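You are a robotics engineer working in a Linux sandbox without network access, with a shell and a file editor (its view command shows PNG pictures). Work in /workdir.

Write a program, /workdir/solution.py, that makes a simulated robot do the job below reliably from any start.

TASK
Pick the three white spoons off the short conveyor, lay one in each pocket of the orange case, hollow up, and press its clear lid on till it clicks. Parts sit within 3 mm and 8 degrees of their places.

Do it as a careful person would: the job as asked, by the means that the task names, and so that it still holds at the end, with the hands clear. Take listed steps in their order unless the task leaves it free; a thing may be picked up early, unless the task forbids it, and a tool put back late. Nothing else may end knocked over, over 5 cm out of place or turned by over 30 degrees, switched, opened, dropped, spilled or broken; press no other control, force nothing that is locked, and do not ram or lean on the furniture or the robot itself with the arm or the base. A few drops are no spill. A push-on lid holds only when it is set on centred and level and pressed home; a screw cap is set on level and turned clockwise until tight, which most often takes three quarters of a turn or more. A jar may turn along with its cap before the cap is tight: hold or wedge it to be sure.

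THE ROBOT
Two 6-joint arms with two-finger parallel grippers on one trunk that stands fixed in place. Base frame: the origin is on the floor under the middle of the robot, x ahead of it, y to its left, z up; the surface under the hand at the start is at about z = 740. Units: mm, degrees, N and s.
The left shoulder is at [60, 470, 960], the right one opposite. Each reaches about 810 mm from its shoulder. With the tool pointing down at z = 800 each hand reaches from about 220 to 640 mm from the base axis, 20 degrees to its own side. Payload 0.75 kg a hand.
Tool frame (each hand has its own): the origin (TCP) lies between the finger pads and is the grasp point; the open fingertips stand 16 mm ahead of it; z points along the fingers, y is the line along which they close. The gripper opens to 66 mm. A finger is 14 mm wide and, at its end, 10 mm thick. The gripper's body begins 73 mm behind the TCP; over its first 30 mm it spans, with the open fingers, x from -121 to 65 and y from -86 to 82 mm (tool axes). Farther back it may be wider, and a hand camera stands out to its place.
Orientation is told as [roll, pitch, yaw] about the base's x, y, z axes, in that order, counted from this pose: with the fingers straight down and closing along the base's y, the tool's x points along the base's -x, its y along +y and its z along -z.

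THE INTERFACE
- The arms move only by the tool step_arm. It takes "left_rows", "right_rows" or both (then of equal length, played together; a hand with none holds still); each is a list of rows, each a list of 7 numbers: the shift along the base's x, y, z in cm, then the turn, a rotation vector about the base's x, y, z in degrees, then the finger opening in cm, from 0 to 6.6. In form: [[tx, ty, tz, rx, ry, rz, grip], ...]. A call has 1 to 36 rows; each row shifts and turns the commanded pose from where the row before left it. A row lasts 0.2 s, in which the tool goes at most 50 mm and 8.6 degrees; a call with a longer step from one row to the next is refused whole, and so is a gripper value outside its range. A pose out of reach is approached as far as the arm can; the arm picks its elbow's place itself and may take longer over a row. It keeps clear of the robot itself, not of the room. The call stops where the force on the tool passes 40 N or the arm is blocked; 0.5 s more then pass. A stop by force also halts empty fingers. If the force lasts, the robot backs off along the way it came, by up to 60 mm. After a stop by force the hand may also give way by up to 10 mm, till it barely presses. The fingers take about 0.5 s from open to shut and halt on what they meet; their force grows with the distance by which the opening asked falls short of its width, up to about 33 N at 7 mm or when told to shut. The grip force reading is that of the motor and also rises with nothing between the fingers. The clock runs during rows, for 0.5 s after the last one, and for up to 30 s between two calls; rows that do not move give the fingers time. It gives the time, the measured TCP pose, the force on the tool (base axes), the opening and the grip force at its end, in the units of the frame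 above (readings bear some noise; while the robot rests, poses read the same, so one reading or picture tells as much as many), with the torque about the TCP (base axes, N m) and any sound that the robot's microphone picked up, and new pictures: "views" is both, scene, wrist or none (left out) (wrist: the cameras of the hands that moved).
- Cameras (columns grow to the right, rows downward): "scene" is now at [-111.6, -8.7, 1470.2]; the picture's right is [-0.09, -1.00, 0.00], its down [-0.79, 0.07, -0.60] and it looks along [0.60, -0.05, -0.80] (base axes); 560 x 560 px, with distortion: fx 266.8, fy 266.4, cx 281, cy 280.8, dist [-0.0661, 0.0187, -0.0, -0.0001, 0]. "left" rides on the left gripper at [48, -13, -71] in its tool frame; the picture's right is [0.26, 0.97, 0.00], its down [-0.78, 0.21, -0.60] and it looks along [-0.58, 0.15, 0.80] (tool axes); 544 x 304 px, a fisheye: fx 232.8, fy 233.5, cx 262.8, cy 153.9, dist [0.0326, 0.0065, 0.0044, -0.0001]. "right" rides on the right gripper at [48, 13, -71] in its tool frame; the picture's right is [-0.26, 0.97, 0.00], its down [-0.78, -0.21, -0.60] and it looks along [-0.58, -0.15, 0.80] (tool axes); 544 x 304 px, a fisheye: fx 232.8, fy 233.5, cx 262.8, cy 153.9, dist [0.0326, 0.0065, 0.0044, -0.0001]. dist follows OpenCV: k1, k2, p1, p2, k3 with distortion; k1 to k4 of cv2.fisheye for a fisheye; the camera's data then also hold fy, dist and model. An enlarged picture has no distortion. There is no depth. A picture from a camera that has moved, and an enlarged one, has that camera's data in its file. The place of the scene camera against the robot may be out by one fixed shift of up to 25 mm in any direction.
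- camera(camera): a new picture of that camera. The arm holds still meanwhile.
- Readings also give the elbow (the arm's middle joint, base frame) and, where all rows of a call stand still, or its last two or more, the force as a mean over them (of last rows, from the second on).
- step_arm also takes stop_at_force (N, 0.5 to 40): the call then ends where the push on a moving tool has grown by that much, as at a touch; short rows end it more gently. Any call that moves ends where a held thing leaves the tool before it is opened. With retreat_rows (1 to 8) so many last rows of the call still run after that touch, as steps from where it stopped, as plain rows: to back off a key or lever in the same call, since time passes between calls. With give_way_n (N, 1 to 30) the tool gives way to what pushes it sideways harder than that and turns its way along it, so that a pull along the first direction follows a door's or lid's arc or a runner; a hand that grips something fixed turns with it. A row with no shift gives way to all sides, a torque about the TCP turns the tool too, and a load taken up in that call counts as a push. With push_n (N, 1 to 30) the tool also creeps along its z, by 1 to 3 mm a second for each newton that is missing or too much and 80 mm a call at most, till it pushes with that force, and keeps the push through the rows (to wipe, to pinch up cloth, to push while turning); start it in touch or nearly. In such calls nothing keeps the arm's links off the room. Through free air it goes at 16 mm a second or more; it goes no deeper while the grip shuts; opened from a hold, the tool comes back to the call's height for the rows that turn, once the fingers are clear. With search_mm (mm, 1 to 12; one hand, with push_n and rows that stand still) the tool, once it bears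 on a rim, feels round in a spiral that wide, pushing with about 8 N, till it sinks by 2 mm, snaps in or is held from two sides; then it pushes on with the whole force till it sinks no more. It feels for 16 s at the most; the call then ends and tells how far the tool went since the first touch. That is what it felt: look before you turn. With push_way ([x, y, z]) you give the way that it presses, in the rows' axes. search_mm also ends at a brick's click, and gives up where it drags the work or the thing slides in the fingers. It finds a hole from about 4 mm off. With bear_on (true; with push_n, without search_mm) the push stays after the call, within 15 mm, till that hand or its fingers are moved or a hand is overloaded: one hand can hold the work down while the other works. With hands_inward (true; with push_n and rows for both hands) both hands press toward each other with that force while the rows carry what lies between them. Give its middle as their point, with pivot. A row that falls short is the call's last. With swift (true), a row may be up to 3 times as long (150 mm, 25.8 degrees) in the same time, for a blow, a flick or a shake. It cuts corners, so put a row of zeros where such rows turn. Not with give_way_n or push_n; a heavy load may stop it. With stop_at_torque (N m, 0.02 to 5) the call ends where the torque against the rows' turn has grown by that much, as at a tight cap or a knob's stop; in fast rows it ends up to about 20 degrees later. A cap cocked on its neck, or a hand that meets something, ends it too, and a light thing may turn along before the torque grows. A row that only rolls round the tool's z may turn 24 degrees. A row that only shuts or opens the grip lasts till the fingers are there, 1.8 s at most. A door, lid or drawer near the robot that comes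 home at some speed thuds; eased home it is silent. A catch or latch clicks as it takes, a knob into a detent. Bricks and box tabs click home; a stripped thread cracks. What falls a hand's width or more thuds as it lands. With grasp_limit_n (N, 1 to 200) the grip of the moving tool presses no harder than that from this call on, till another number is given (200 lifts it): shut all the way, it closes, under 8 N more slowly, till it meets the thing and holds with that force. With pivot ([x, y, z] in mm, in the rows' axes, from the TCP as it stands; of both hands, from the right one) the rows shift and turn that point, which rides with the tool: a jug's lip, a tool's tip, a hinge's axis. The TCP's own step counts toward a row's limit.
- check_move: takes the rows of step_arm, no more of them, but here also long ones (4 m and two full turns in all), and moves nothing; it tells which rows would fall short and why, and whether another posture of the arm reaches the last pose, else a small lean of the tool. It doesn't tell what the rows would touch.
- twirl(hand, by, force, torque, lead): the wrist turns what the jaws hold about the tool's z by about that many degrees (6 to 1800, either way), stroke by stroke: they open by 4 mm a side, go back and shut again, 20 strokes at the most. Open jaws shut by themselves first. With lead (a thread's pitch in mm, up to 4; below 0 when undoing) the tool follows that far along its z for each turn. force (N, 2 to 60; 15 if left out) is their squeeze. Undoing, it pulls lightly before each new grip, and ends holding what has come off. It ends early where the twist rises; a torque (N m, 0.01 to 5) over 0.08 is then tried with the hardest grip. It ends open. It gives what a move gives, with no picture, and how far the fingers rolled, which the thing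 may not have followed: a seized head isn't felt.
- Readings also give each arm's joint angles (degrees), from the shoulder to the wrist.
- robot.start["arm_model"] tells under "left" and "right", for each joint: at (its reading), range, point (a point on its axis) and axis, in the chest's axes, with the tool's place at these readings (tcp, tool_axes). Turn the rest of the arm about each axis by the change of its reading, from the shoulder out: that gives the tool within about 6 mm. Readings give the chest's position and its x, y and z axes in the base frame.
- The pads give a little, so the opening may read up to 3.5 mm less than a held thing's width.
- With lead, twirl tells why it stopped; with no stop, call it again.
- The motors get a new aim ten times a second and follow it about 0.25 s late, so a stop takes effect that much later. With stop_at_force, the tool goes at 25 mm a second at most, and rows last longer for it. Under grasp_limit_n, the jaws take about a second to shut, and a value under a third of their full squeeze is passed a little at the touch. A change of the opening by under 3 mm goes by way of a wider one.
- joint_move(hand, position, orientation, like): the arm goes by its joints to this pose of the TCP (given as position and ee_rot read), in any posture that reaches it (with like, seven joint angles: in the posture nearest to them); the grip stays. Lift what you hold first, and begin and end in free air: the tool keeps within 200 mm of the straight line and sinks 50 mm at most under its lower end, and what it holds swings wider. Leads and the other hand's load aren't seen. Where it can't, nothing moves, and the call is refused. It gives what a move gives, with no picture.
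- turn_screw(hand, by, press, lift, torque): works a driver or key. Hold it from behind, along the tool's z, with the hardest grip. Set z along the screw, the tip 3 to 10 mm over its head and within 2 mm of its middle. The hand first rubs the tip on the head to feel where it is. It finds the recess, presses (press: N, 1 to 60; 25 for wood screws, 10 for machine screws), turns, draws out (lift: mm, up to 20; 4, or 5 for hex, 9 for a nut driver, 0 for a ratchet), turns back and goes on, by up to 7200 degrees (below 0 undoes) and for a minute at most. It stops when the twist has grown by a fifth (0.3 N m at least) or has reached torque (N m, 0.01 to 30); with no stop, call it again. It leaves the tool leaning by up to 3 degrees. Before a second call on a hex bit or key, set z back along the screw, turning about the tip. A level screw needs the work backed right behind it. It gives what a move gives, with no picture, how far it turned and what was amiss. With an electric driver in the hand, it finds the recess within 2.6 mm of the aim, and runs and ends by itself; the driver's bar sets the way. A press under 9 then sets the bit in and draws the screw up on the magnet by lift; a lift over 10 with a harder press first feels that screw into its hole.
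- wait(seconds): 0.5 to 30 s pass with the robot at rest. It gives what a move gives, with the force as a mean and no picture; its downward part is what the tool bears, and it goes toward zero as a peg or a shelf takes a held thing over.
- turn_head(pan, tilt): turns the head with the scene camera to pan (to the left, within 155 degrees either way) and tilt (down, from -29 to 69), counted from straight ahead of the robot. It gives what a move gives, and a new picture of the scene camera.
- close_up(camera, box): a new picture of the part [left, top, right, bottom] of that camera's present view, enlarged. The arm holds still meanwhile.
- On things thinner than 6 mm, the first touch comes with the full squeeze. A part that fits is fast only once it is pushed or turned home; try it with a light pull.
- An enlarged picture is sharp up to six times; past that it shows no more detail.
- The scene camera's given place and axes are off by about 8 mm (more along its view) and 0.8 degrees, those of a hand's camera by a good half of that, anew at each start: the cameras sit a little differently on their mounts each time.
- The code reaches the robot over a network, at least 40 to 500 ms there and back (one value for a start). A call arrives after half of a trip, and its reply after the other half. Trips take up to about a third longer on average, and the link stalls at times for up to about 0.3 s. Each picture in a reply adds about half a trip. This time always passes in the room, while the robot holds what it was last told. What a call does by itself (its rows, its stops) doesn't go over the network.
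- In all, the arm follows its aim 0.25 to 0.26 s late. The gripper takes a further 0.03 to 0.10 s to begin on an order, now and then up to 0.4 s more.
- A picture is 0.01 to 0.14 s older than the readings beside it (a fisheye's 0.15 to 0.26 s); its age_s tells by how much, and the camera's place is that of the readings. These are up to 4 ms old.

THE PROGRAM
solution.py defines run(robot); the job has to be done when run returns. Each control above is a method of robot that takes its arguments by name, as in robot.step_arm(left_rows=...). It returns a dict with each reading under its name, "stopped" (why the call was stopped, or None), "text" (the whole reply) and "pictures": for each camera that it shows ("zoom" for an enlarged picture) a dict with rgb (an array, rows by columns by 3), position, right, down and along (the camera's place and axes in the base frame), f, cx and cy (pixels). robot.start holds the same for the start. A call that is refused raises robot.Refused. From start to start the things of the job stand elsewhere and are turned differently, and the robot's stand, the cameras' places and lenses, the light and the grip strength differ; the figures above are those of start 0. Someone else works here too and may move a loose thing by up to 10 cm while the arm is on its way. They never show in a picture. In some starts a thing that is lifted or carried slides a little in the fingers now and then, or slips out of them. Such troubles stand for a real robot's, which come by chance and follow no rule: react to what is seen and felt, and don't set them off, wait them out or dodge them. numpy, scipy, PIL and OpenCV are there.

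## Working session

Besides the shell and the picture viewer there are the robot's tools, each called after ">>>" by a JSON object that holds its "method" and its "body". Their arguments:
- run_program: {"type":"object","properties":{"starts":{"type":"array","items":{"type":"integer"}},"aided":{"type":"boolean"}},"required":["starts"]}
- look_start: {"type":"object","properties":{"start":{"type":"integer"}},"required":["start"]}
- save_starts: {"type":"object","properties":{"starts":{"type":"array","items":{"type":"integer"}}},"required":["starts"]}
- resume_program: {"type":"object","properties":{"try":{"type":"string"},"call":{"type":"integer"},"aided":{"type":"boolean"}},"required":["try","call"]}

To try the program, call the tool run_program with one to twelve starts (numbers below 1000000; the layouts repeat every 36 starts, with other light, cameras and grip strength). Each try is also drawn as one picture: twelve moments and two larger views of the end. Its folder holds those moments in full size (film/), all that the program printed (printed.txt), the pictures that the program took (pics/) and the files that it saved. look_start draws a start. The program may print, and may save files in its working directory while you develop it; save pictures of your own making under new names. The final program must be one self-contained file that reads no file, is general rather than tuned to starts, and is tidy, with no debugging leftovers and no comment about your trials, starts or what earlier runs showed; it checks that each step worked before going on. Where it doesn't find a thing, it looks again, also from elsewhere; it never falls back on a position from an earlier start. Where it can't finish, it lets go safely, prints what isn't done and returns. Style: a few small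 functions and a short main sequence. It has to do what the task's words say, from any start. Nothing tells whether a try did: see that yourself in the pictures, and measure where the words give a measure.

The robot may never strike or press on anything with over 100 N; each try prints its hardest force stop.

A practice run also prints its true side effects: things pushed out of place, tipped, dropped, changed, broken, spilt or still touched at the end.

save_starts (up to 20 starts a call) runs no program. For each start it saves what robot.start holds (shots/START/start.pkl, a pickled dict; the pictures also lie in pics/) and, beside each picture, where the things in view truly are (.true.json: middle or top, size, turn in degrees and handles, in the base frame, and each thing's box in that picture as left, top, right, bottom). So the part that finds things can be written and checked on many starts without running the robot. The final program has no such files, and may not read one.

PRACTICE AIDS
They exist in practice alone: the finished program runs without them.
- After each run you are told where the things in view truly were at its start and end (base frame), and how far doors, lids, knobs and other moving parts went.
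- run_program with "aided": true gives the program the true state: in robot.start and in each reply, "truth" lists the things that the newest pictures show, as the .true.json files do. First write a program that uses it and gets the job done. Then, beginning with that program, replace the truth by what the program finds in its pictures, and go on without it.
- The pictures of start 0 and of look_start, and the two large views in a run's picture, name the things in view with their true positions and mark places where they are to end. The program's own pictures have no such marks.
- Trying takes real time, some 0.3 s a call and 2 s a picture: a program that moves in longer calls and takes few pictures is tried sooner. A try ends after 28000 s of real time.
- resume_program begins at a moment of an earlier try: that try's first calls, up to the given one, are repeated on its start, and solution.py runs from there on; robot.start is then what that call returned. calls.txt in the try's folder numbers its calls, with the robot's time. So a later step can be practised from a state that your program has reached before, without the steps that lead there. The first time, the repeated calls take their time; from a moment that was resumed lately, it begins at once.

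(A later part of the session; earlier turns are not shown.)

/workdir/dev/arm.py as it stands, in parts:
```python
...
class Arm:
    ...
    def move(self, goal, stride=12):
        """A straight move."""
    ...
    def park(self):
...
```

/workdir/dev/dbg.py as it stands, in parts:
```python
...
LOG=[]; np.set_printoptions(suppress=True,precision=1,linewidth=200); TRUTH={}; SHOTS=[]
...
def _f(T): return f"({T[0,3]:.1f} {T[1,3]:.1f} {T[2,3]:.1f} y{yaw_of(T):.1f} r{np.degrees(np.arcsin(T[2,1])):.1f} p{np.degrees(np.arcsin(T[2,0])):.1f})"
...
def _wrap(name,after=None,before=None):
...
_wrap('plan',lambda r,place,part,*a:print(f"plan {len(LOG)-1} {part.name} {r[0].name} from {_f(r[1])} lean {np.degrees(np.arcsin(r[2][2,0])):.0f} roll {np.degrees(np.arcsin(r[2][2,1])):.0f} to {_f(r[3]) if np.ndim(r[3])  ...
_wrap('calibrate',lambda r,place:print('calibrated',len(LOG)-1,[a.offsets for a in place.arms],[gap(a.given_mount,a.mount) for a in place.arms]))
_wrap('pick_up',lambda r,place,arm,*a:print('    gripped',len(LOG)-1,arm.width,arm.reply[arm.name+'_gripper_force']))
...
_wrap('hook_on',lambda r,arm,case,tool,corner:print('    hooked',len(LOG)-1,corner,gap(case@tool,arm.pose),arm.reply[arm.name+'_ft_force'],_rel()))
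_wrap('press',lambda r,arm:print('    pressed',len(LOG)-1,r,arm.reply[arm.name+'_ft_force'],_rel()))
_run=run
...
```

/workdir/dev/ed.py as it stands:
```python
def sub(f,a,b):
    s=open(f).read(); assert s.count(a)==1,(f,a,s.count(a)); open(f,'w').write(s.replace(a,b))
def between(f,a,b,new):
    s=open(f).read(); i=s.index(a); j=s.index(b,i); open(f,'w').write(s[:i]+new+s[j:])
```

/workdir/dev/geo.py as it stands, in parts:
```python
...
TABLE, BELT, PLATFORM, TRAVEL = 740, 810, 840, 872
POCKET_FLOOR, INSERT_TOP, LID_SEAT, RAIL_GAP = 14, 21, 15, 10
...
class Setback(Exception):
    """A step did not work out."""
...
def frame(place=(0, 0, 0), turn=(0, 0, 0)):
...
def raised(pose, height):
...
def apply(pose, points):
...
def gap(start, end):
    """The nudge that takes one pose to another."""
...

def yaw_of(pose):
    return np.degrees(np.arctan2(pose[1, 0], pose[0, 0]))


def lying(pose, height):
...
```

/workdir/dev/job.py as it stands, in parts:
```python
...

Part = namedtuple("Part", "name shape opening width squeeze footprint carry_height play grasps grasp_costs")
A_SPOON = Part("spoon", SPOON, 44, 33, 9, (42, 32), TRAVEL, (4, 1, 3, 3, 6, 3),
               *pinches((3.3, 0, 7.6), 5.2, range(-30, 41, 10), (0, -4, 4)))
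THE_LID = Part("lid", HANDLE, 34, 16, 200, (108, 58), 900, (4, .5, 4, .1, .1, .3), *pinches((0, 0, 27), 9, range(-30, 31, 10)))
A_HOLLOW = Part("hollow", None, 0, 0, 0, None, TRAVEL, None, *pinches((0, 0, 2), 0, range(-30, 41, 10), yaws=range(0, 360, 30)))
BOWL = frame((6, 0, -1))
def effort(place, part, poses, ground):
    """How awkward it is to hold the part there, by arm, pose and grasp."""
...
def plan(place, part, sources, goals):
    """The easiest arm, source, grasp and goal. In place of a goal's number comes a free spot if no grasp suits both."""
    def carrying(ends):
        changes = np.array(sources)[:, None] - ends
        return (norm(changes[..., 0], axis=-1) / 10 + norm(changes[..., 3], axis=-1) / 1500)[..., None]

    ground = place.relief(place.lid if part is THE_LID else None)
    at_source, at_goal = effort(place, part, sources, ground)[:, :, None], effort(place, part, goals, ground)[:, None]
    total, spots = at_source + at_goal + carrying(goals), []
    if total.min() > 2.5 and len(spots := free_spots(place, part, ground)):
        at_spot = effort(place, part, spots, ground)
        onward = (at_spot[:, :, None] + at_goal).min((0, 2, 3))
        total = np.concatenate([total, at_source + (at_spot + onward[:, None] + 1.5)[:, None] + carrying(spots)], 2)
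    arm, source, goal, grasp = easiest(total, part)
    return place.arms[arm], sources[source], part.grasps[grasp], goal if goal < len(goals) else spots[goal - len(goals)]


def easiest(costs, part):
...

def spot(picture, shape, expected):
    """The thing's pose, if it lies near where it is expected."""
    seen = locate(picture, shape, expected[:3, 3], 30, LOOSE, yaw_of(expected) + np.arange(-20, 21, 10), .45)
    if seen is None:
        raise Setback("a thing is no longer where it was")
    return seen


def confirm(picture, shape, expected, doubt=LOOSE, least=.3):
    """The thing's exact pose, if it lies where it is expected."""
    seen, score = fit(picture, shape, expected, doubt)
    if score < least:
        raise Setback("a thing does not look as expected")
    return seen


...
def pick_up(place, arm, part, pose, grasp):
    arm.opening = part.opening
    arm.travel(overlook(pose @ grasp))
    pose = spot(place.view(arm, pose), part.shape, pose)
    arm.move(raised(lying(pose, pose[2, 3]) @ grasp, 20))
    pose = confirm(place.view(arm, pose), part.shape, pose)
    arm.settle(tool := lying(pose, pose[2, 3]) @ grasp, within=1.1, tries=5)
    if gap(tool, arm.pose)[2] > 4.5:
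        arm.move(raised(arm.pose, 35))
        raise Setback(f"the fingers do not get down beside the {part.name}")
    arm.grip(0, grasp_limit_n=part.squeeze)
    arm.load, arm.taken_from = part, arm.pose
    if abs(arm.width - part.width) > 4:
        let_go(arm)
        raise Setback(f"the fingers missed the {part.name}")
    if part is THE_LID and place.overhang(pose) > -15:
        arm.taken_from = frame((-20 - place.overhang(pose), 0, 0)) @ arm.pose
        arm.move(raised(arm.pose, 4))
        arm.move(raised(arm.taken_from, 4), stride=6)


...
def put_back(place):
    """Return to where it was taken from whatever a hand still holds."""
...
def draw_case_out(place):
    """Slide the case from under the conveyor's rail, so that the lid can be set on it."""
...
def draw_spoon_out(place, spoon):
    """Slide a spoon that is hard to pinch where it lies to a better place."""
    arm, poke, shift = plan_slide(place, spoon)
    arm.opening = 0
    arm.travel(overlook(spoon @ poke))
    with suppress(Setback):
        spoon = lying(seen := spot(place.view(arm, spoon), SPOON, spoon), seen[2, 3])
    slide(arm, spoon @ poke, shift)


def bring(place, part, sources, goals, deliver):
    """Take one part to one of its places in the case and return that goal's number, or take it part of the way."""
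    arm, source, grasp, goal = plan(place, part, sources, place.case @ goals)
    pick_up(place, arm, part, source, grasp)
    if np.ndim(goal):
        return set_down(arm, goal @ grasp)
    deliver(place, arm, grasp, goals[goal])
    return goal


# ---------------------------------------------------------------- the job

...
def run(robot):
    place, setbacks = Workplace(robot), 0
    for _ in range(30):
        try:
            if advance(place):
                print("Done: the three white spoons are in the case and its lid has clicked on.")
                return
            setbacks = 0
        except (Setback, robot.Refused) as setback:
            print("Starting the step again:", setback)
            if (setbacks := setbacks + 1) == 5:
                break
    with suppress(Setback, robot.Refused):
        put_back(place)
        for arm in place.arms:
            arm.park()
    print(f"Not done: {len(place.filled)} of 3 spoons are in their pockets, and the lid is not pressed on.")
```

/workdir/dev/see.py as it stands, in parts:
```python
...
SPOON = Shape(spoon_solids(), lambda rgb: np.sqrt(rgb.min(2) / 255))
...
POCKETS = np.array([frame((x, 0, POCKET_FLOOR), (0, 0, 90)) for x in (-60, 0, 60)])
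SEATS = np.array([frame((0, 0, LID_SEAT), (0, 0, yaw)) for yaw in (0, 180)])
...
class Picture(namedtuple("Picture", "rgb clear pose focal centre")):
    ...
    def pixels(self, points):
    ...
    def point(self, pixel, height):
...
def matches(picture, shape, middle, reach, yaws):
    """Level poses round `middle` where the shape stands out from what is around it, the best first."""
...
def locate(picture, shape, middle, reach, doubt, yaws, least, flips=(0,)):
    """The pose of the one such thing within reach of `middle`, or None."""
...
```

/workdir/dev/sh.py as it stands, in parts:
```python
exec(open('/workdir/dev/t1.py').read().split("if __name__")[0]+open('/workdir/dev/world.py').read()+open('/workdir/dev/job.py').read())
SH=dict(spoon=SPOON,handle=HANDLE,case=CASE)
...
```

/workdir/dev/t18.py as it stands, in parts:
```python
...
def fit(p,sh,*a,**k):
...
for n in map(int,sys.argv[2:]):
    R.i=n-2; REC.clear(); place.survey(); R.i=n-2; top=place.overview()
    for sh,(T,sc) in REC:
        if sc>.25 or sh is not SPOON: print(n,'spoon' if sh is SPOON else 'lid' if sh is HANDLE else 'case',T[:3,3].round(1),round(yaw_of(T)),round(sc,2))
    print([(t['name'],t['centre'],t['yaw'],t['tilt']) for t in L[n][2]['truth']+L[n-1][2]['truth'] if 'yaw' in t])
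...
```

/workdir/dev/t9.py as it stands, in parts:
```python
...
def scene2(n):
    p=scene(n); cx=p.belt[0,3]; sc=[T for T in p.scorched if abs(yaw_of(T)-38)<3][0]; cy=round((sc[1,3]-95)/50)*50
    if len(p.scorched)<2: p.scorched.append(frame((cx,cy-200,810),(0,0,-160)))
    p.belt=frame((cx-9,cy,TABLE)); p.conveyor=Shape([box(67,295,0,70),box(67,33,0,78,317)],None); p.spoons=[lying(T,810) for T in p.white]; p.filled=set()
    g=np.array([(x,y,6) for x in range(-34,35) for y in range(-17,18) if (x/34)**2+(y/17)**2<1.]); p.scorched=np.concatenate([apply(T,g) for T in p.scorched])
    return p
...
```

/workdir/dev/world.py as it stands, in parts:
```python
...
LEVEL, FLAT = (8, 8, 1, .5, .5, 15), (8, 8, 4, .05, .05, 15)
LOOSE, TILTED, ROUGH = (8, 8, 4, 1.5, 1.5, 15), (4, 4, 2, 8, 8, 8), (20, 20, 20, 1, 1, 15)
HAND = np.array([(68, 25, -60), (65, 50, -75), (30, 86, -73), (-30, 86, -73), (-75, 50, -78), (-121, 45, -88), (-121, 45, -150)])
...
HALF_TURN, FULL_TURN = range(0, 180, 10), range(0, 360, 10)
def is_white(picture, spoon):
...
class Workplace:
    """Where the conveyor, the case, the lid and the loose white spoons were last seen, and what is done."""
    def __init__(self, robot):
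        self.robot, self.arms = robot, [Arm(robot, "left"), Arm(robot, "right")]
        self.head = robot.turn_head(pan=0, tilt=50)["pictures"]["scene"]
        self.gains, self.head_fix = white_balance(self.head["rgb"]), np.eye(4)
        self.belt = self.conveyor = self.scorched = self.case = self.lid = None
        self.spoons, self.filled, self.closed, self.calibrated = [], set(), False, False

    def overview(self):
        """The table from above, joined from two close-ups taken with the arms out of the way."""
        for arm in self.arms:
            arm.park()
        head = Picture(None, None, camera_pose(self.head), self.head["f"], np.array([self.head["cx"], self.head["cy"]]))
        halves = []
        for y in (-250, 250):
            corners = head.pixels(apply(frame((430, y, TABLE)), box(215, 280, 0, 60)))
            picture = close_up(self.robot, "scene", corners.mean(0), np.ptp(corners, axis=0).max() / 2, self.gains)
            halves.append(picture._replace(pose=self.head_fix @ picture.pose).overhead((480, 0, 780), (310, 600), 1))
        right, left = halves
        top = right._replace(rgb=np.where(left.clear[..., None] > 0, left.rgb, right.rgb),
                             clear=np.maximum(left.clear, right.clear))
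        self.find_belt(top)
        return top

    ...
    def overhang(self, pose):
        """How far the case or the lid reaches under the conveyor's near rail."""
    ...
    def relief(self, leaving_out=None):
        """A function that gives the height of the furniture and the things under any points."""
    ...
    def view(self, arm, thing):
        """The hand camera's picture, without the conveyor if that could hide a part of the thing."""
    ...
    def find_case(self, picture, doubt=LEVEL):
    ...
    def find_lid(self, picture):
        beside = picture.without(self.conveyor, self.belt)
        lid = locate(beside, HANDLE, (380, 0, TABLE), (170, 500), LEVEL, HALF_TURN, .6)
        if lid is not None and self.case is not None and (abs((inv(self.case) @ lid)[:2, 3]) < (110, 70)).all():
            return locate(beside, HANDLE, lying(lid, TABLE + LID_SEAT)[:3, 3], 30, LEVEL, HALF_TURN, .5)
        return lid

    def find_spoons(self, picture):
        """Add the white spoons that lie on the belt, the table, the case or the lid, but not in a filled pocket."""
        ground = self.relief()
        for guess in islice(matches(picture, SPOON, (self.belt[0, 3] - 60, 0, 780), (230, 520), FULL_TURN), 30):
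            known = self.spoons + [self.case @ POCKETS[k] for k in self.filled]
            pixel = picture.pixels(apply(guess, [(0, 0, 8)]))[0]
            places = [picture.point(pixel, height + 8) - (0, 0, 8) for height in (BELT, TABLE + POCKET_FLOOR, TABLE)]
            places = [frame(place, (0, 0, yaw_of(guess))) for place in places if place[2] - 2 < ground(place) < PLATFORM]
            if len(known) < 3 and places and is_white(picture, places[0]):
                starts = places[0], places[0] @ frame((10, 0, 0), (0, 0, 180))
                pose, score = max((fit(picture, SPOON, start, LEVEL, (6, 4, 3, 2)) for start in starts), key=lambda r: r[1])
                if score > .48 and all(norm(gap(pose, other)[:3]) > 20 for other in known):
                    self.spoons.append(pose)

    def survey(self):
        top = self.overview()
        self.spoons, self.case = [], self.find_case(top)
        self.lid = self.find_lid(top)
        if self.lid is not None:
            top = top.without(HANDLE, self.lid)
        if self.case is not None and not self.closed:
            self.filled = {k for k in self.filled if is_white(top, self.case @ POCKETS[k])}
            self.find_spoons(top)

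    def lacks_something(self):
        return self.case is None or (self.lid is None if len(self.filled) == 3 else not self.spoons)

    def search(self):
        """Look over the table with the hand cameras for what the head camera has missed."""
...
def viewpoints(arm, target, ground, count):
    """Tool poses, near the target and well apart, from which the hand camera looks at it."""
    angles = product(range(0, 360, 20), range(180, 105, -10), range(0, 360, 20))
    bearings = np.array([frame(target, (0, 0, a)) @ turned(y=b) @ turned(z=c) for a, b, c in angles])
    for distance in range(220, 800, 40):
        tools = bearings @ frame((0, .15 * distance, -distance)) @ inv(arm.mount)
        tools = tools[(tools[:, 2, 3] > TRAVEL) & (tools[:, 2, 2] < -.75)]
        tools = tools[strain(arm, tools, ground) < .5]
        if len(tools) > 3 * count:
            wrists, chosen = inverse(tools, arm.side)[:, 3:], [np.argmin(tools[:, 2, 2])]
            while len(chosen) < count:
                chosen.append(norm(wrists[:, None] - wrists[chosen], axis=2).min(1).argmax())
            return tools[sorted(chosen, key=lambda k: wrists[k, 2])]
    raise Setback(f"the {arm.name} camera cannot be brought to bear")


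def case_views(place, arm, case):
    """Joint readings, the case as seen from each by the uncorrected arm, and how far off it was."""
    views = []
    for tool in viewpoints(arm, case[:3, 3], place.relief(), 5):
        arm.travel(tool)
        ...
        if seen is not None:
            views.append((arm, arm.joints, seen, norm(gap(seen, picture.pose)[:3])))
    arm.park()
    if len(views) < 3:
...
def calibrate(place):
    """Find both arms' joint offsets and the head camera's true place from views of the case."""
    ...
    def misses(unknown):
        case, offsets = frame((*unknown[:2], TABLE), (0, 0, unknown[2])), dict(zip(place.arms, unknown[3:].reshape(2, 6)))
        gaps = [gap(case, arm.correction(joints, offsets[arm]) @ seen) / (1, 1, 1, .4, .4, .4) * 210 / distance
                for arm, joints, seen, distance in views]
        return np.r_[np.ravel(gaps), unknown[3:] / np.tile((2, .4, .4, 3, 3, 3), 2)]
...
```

```bash
cd /workdir/dev; export OMP_NUM_THREADS=1; sed -i 's/if sc>.25 or sh is not SPOON/if sc>.12 or sh is not SPOON/' t18.py; python3 t18.py 023_start66 92 121 | cut -c1-420
```

```text
92 case [388.4  61.5 740. ] 98 0.66
92 case [388.4  61.5 740.1] -82 0.46
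92 case [430.5 117.9 740. ] 8 0.24
92 case [430.5 117.9 740. ] -172 0.23
92 lid [ 389.  -213.9  739.9] 77 0.85
92 lid [352.7 -14.9 740. ] 98 0.49
92 spoon [520.8   1.2 810. ] 121 0.84
92 spoon [516.    8.8 810. ] -59 0.36
92 spoon [389.1  59.  754. ] -175 0.43
92 spoon [380.1  58.3 754. ] 10 0.52
92 spoon [598.6 205.3 810. ] 116 0.27
92 spoon [593.7 218.7 810. ] -77 0.33
92 spoon [309.9 107.5 740. ] -84 0.12
92 spoon [576.2 301.5 810. ] -110 0.18
92 spoon [573.2 292.4 810. ] 71 0.14
92 spoon [371.8  54.  754. ] -123 0.21
92 spoon [480.5 299.6 810. ] 83 0.12
92 spoon [482.1 307.1 810. ] -100 0.15
92 spoon [442.4 -22.6 754. ] 160 0.13
92 spoon [533.6  -9.5 810. ] 151 0.13
92 spoon [524.8  -4.2 810. ] -34 0.13
92 spoon [ 392.5 -134.   754. ] 173 0.18
92 spoon [469.4 -61.7 810. ] -88 0.17
92 spoon [469.4 -73.3 810. ] 86 0.21
[('spoon case', [388.0, 62.0, 750.0], 98.0, 0), ('long spoon', [600.0, 211.0, 814.0], 122.0, 10), ('long spoon', [525.0, 1.0, 814.0], 121.0, 0), ('long spoon', [390.0, 60.0, 760.0], -172.0, 8), ('case lid', [391.0, -218.0, 757.0], 74.0, 0), ('long scorched spoon', [550.0, -200.0, 814.0], -160.0, 0), ('spoon case', [388.0, 62.0, 750.0], 98.0, 0), ('long spoon', [600.0, 211.0, 814.0], 122.0, 10), ('long spoon', [525.0,
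121 case [388.6  61.2 740.1] 98 0.71
121 case [388.6  61.2 740.1] -82 0.49
121 case [444.   18.6 740. ] 8 0.27
121 case [444.   18.6 740. ] -172 0.28
121 lid [ 389.  -214.   739.9] 76 0.85
121 lid [352.9 -15.1 740. ] 98 0.41
121 spoon [536.7  -9.3 810. ] 109 0.19
121 spoon [533.3  -0.3 810. ] -65 0.26
121 spoon [505.   -1.6 810. ] 113 0.34
121 spoon [500.8   9.9 810. ] -73 0.31
121 spoon [598.6 205.3 810. ] 116 0.27
121 spoon [593.6 218.7 810. ] -77 0.34
121 spoon [309.6 107.6 740. ] -85 0.12
121 spoon [313.8  86.  740. ] -76 0.13
121 spoon [576.  301.3 810. ] -110 0.2
121 spoon [573.2 292.4 810. ] 71 0.14
121 spoon [311.6 132.3 740. ] -80 0.13
121 spoon [524.3   6.3 810. ] -35 0.47
121 spoon [530.9   2.  810. ] 149 0.14
121 spoon [481.2 299.3 810. ] 81 0.18
121 spoon [482.  307.3 810. ] -100 0.14
121 spoon [442.5 -22.8 754. ] 160 0.14
121 spoon [431.8 -18.9 754. ] -20 0.14
121 spoon [ 398.1 -135.1  754. ] -33 0.23
121 spoon [ 407.5 -141.2  754. ] 149 0.13
121 spoon [469.8 -62.4 810. ] -87 0.18
121 spoon [469.3 -74.3 810. ] 86 0.18
[('spoon case', [388.0, 61.0, 750.0], 98.0, 0), ('long spoon', [600.0, 211.0, 814.0], 122.0, 10), ('long spoon', [512.0, -1.0, 815.0], 113.0, 14), ('long spoon', [537.0, -8.0, 816.0], 113.0, 30), ('case lid', [391.0, -218.0, 757.0], 74.0, 0), ('long scorched spoon', [550.0, -200.0, 814.0], -160.0, 0), ('spoon case', [388.0, 61.0, 750.0], 98.0, 0), ('long spoon', [600.0, 211.0, 814.0], 122.0, 10), ('long spoon', [512.
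```

View /workdir/pics/m.png

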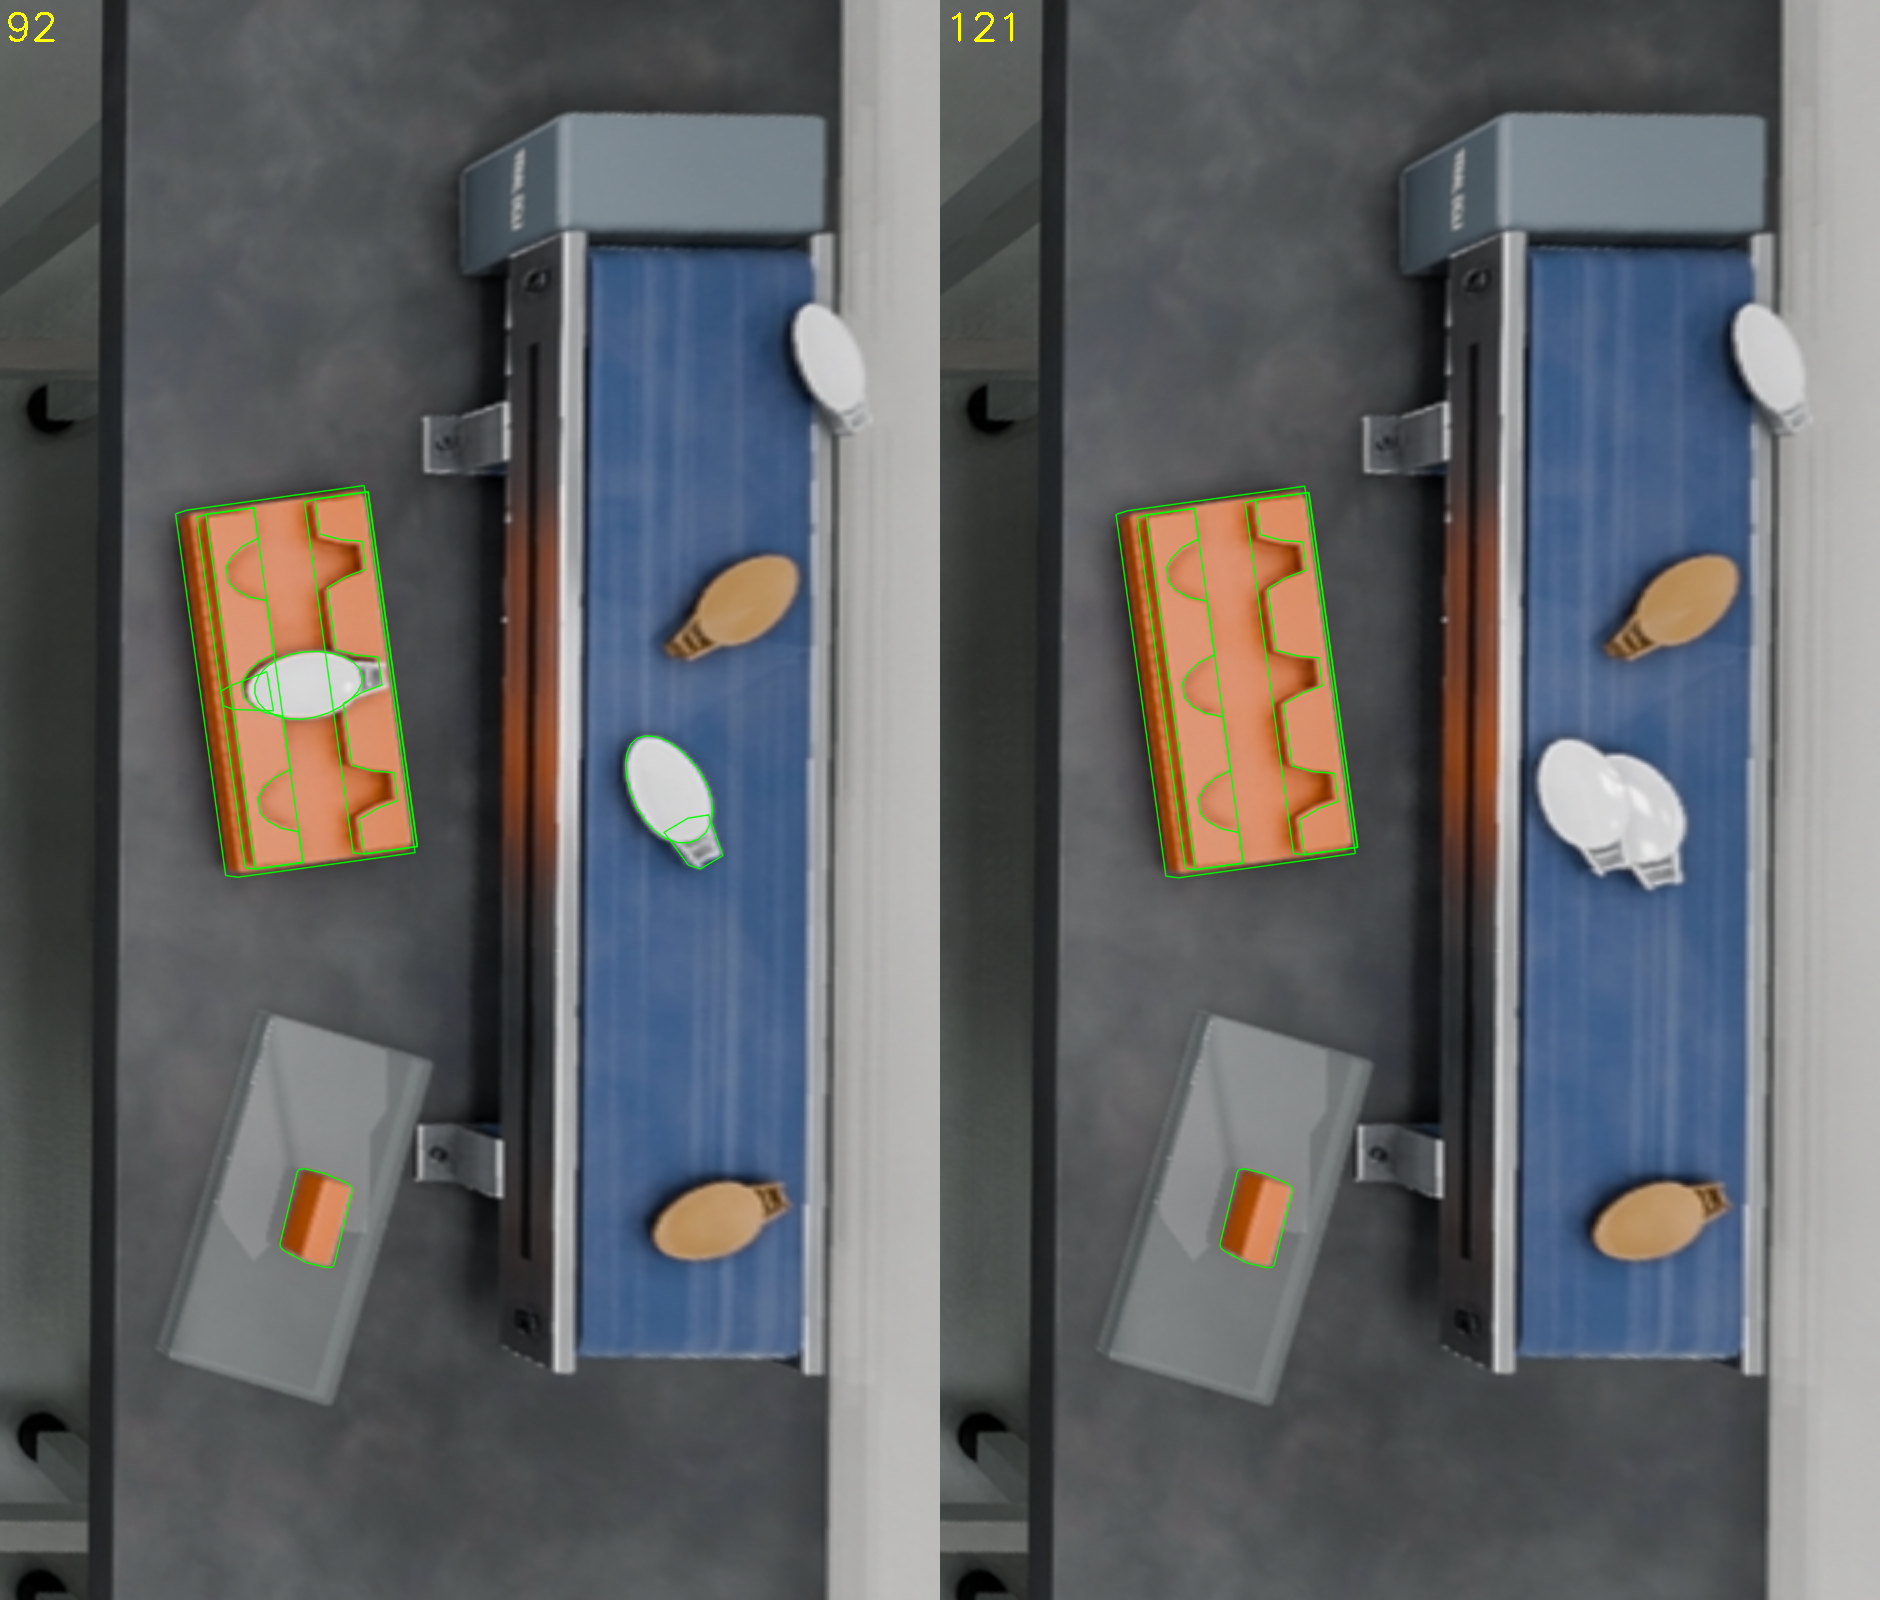

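```bash
cd /workdir/dev; export OMP_NUM_THREADS=1; python3 - <<'E'
from ed import *
sub('world.py',"fit(picture, SPOON, start, LEVEL, (6, 4, 3, 2))","fit(picture, SPOON, start, TILTED, (6, 4, 4, 3, 2))")
sub('world.py',"(4, 4, 2, 8, 8, 8)","(8, 8, 2, 8, 8, 15)")
E
sed -i 's/if sc>.12 or sh is not SPOON/if sc>.28 and sh is SPOON/; s/round(sc,2))/round(sc,2),np.degrees(np.arcsin(T[2,:2])).round())/; s/^    print(\[(t\[.name.\].*/    print([(t["centre"],t["yaw"],t["tilt"]) for t in L[n][2]["truth"] if t["name"]=="long spoon"])/' t18.py; python3 t18.py 023_start66 92 121 | cut -c1-420; grep survey ../runs/023_start44/printed.txt | tail -3 | cut -c1-30;  grep survey ../runs/023_start45/printed.txt | tail -1 | cut -c1-30
```

```text
92 spoon [520.7   1.5 810. ] 122 0.84 [ 2. -2.]
92 spoon [516.2   8.9 810.1] -60 0.36 [-0.  2.]
92 spoon [391.3  59.5 754.2] -173 0.82 [-5.  0.]
92 spoon [380.2  58.3 754. ] 10 0.31 [0. 0.]
92 spoon [596.6 204.  809.7] 113 0.38 [-1.  5.]
92 spoon [592.8 218.4 809.8] -73 0.32 [-1. -2.]
92 spoon [366.4  45.5 753.9] 56 0.31 [ 1. -0.]
[([600.0, 211.0, 814.0], 122.0, 10), ([525.0, 1.0, 814.0], 121.0, 0), ([390.0, 60.0, 760.0], -172.0, 8)]
121 spoon [533.5  -0.5 810. ] -67 0.29 [1. 0.]
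121 spoon [505.9  -1.5 810. ] 114 0.4 [ 1. -2.]
121 spoon [596.7 203.8 809.7] 112 0.38 [-2.  5.]
121 spoon [592.9 218.4 809.8] -73 0.33 [-1. -1.]
121 spoon [524.7   6.  810. ] -36 0.45 [1. 0.]
[([600.0, 211.0, 814.0], 122.0, 10), ([512.0, -1.0, 815.0], 113.0, 14), ([537.0, -8.0, 816.0], 113.0, 30)]
survey 171 362.6 case (371.0 9
survey 194 403.3 case (371.0 9
survey 206 450.2 case (371.0 9
survey 168 391.2 case (337.3 3
```

```bash
cd /workdir/dev; export OMP_NUM_THREADS=1; python3 - <<'E'
from ed import *
between('world.py','    def find_spoons','    def survey','''    def find_spoons(self, picture):
        """Note what looks like a white spoon on the belt, the table, the case or the lid."""
        ground = self.relief()
        for guess in islice(matches(picture, SPOON, (self.belt[0, 3] - 60, 0, 780), (230, 520), FULL_TURN), 20):
            pixel = picture.pixels(apply(guess, [(0, 0, 8)]))[0]
            places = [picture.point(pixel, height + 8) - (0, 0, 8) for height in (BELT, TABLE + POCKET_FLOOR, TABLE)]
            places = [frame(place, (0, 0, yaw_of(guess))) for place in places if place[2] - 2 < ground(place) < PLATFORM]
            if places and is_white(picture, places[0]):
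                starts = places[0], places[0] @ frame((10, 0, 0), (0, 0, 180))
                self.sightings += [fit(picture, SPOON, start, TILTED, (6, 4, 4, 3, 2)) for start in starts]
        self.choose_spoons(.5)

    def choose_spoons(self, least):
        """Take the best sightings outside the filled pockets for the loose spoons."""
        for pose, score in sorted(self.sightings, key=lambda sighting: -sighting[1]):
            known = self.spoons + [self.case @ POCKETS[k] for k in self.filled]
            believed = score > (.3 if self.on_case(pose) else least) and self.failures_at(pose) < 4
            if believed and len(known) < 3 and all(distance(pose, other) > 31 for other in known):
                self.spoons.append(lying(pose, pose[2, 3]))

    def failures_at(self, pose):
        return sum(distance(pose, other) < 12 for other in self.failures)

    def on_case(self, pose):
        return (abs((inv(self.case) @ pose)[:3, 3]) < (105, 55, 40)).all()

''')
sub('world.py',"self.spoons, self.filled, self.closed, self.calibrated = [], set(), False, False","self.sightings, self.spoons, self.failures, self.filled = [], [], [], set()\n        self.closed, self.calibrated, self.setbacks = False, False, 0")
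sub('world.py',"self.spoons, self.case = [], self.find_case(top)","self.sightings, self.spoons, self.case = [], [], self.find_case(top)")
sub('world.py','''        for arm in self.arms:
            for y in (330, 110):''','''        for arm in self.arms:
            arm.opening = 0
            for y in (330, 110):''')
sub('world.py','''            arm.park()


def strain''','''            arm.park()
        if self.case is not None and not self.spoons:
            self.choose_spoons(.3)


def strain''')
sub('world.py',"self.case is not None and (abs((inv(self.case) @ lid)[:2, 3]) < (110, 70)).all():","self.case is not None and self.on_case(lid):")
sub('world.py',"views.append((arm, arm.joints, seen, norm(gap(seen, picture.pose)[:3])))","views.append((arm, arm.joints, seen, distance(seen, picture.pose)))")
sub('world.py','''* 210 / distance
                for arm, joints, seen, distance in views]''','''* 210 / away
                for arm, joints, seen, away in views]''')
sub('world.py',"for distance in range(220, 800, 40):\n        tools = bearings @ frame((0, .15 * distance, -distance))","for away in range(220, 800, 40):\n        tools = bearings @ frame((0, .15 * away, -away))")
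sub('geo.py','def yaw_of','''def distance(one, other):
    return norm(one[:3, 3] - other[:3, 3])


def yaw_of''')
sub('job.py','"name shape opening width squeeze footprint carry_height play grasps grasp_costs"','"name shape opening width squeeze footprint carry_height doubt play grasps grasp_costs"')
sub('job.py',"TRAVEL, (4, 1, 3, 3, 6, 3),","TRAVEL, TILTED, (4, 1, 3, 3, 6, 3),")
sub('job.py',"900, (4, .5, 4, .1, .1, .3), *pinches","900, LOOSE, (4, .5, 4, .1, .1, .3),\n               *pinches")
sub('job.py',"None, TRAVEL, None, *pinches","None, TRAVEL, None, None,\n                *pinches")
sub('job.py',"    arm, source, goal, grasp = easiest(total, part)","    variety = np.random.default_rng(place.setbacks).random((2, 1, 1, len(part.grasps))) * min(place.setbacks, 2) * .7\n    arm, source, goal, grasp = easiest(total + variety, part)")
between('job.py','def spot','def confirm','''def spot(picture, shape, expected, doubt):
    """The thing's pose, if it lies near where it is expected."""
    seen = locate(picture, shape, expected[:3, 3], 30, doubt, yaw_of(expected) + np.arange(-20, 21, 10), .42)
    if seen is None:
        raise Setback("a thing is no longer where it was")
    return lying(seen, seen[2, 3])


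''')
sub('job.py',"doubt=LOOSE, least=.3","doubt, least=.3")
sub('job.py','''    pose = spot(place.view(arm, pose), part.shape, pose)
    arm.move(raised(lying(pose, pose[2, 3]) @ grasp, 20))
    pose = confirm(place.view(arm, pose), part.shape, pose)
''','''    place.failures.append(pose)
    pose = spot(place.view(arm, pose), part.shape, pose, part.doubt)
    arm.move(raised(pose @ grasp, 20))
    pose = confirm(place.view(arm, pose), part.shape, pose, part.doubt)
''')
sub('job.py','''        raise Setback(f"the fingers missed the {part.name}")
''','''        raise Setback(f"the fingers missed the {part.name}")
    place.failures.pop()
''')
sub('job.py','''    with suppress(Setback):
        spoon = lying(seen := spot(place.view(arm, spoon), SPOON, spoon), seen[2, 3])
''','''    place.failures.append(spoon)
    with suppress(Setback):
        spoon = spot(place.view(arm, spoon), SPOON, spoon, TILTED)
''')
between('job.py','# ---------------------------------------------------------------- the job','    with suppress(Setback, robot.Refused)','''def fill_a_pocket(place):
    """Lay a loose spoon in an empty pocket, first of all one that lies astray on the case; or bring one nearer to it."""
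    ground, empty = place.relief(), [k for k in range(3) if k not in place.filled]
    astray = [pose for pose in place.spoons if place.on_case(pose)]
    easy = [pose for pose in place.spoons if place.failures_at(pose) < 2 and effort(place, A_SPOON, [pose], ground).min() < 1.5]
    if not astray and not easy:
        return draw_spoon_out(place, place.spoons[0])
    goal = bring(place, A_SPOON, astray or easy, POCKETS[empty], lay_in)
    if goal is not None:
        place.filled.add(empty[goal])


# ---------------------------------------------------------------- the job

def advance(place):
    """Look at the table and take the next step; tell whether the job is done."""
    put_back(place)
    if not place.calibrated:
        calibrate(place)
    place.survey()
    if place.lacks_something():
        place.search()
    if place.lacks_something():
        raise Setback("the case, the lid or a white spoon is not to be seen")
    if place.closed and norm(gap(place.case, place.lid)[:2]) < 8:
        return True
    place.closed = False
    if place.overhang(place.case) > -RAIL_GAP:
        draw_case_out(place)
    elif len(place.filled) < 3:
        fill_a_pocket(place)
    else:
        place.closed = bring(place, THE_LID, [place.lid], SEATS, press_on) is not None
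    return False


def run(robot):
    place = Workplace(robot)
    for _ in range(40):
        try:
            if advance(place):
                print("Done: the three white spoons are in the case and its lid has clicked on.")
                return
            place.setbacks = 0
        except (Setback, robot.Refused) as setback:
            print("Starting the step again:", setback)
            place.setbacks += 1
            if place.setbacks == 6:
                break
''')
sub('job.py','''    return goal


def fill''' if False else '''    deliver(place, arm, grasp, goals[goal])
    return goal
''','''    deliver(place, arm, grasp, goals[goal])
    return goal
''')
sub('dbg.py',"_wrap('calibrate'","_wrap('slide',lambda r,arm,tool,shift:print('    slid',len(LOG)-1,arm.name,_f(tool),shift))\n_wrap('calibrate'")
sub('dbg.py',"_wrap('press',lambda r,arm:print('    pressed',len(LOG)-1,r,","_wrap('press',lambda r,arm:print('    pressed',len(LOG)-1,r,[(LOG[-k][2][arm.name+'_ft_force']) for k in(3,2)],")
sub('t9.py',"p.filled=set()","p.filled=set(); p.setbacks=0")
E
bash build.sh; python3 t9.py 0 16; cp ../runs/023_start66/log.pkl /tmp/; sed -i 's/^    R.i=n-2; REC.clear(); place.survey();/    R.i=n-2; REC.clear(); place.survey(); place.choose_spoons(.3); print([T[:3,3].round() for T in place.spoons]);/' t18.py; python3 t18.py 023_start66 92 121 | grep array
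```

```text
1019 solution.py
0 drag [-25.  -9. -12.] 0.1 | l lean-0 0.4 | r lean20 0.7 | l lean30 1.3 | LID r lean30 1.4 0
16 l lean-0 0.3 | r lean-10 0.5 | SLIDE inf r lean10 0.8 (512, -65, 810, -52) [-20 -20] | r lean10 2.5 (492, -85, 810, -52)->(291, -65, 740, 90) | l lean10 0.8 | LID r lean20 1.1 1
[array([521.,   1., 810.]), array([391.,  60., 754.]), array([597., 204., 810.])]
[array([525.,   6., 810.]), array([597., 204., 810.])]
```

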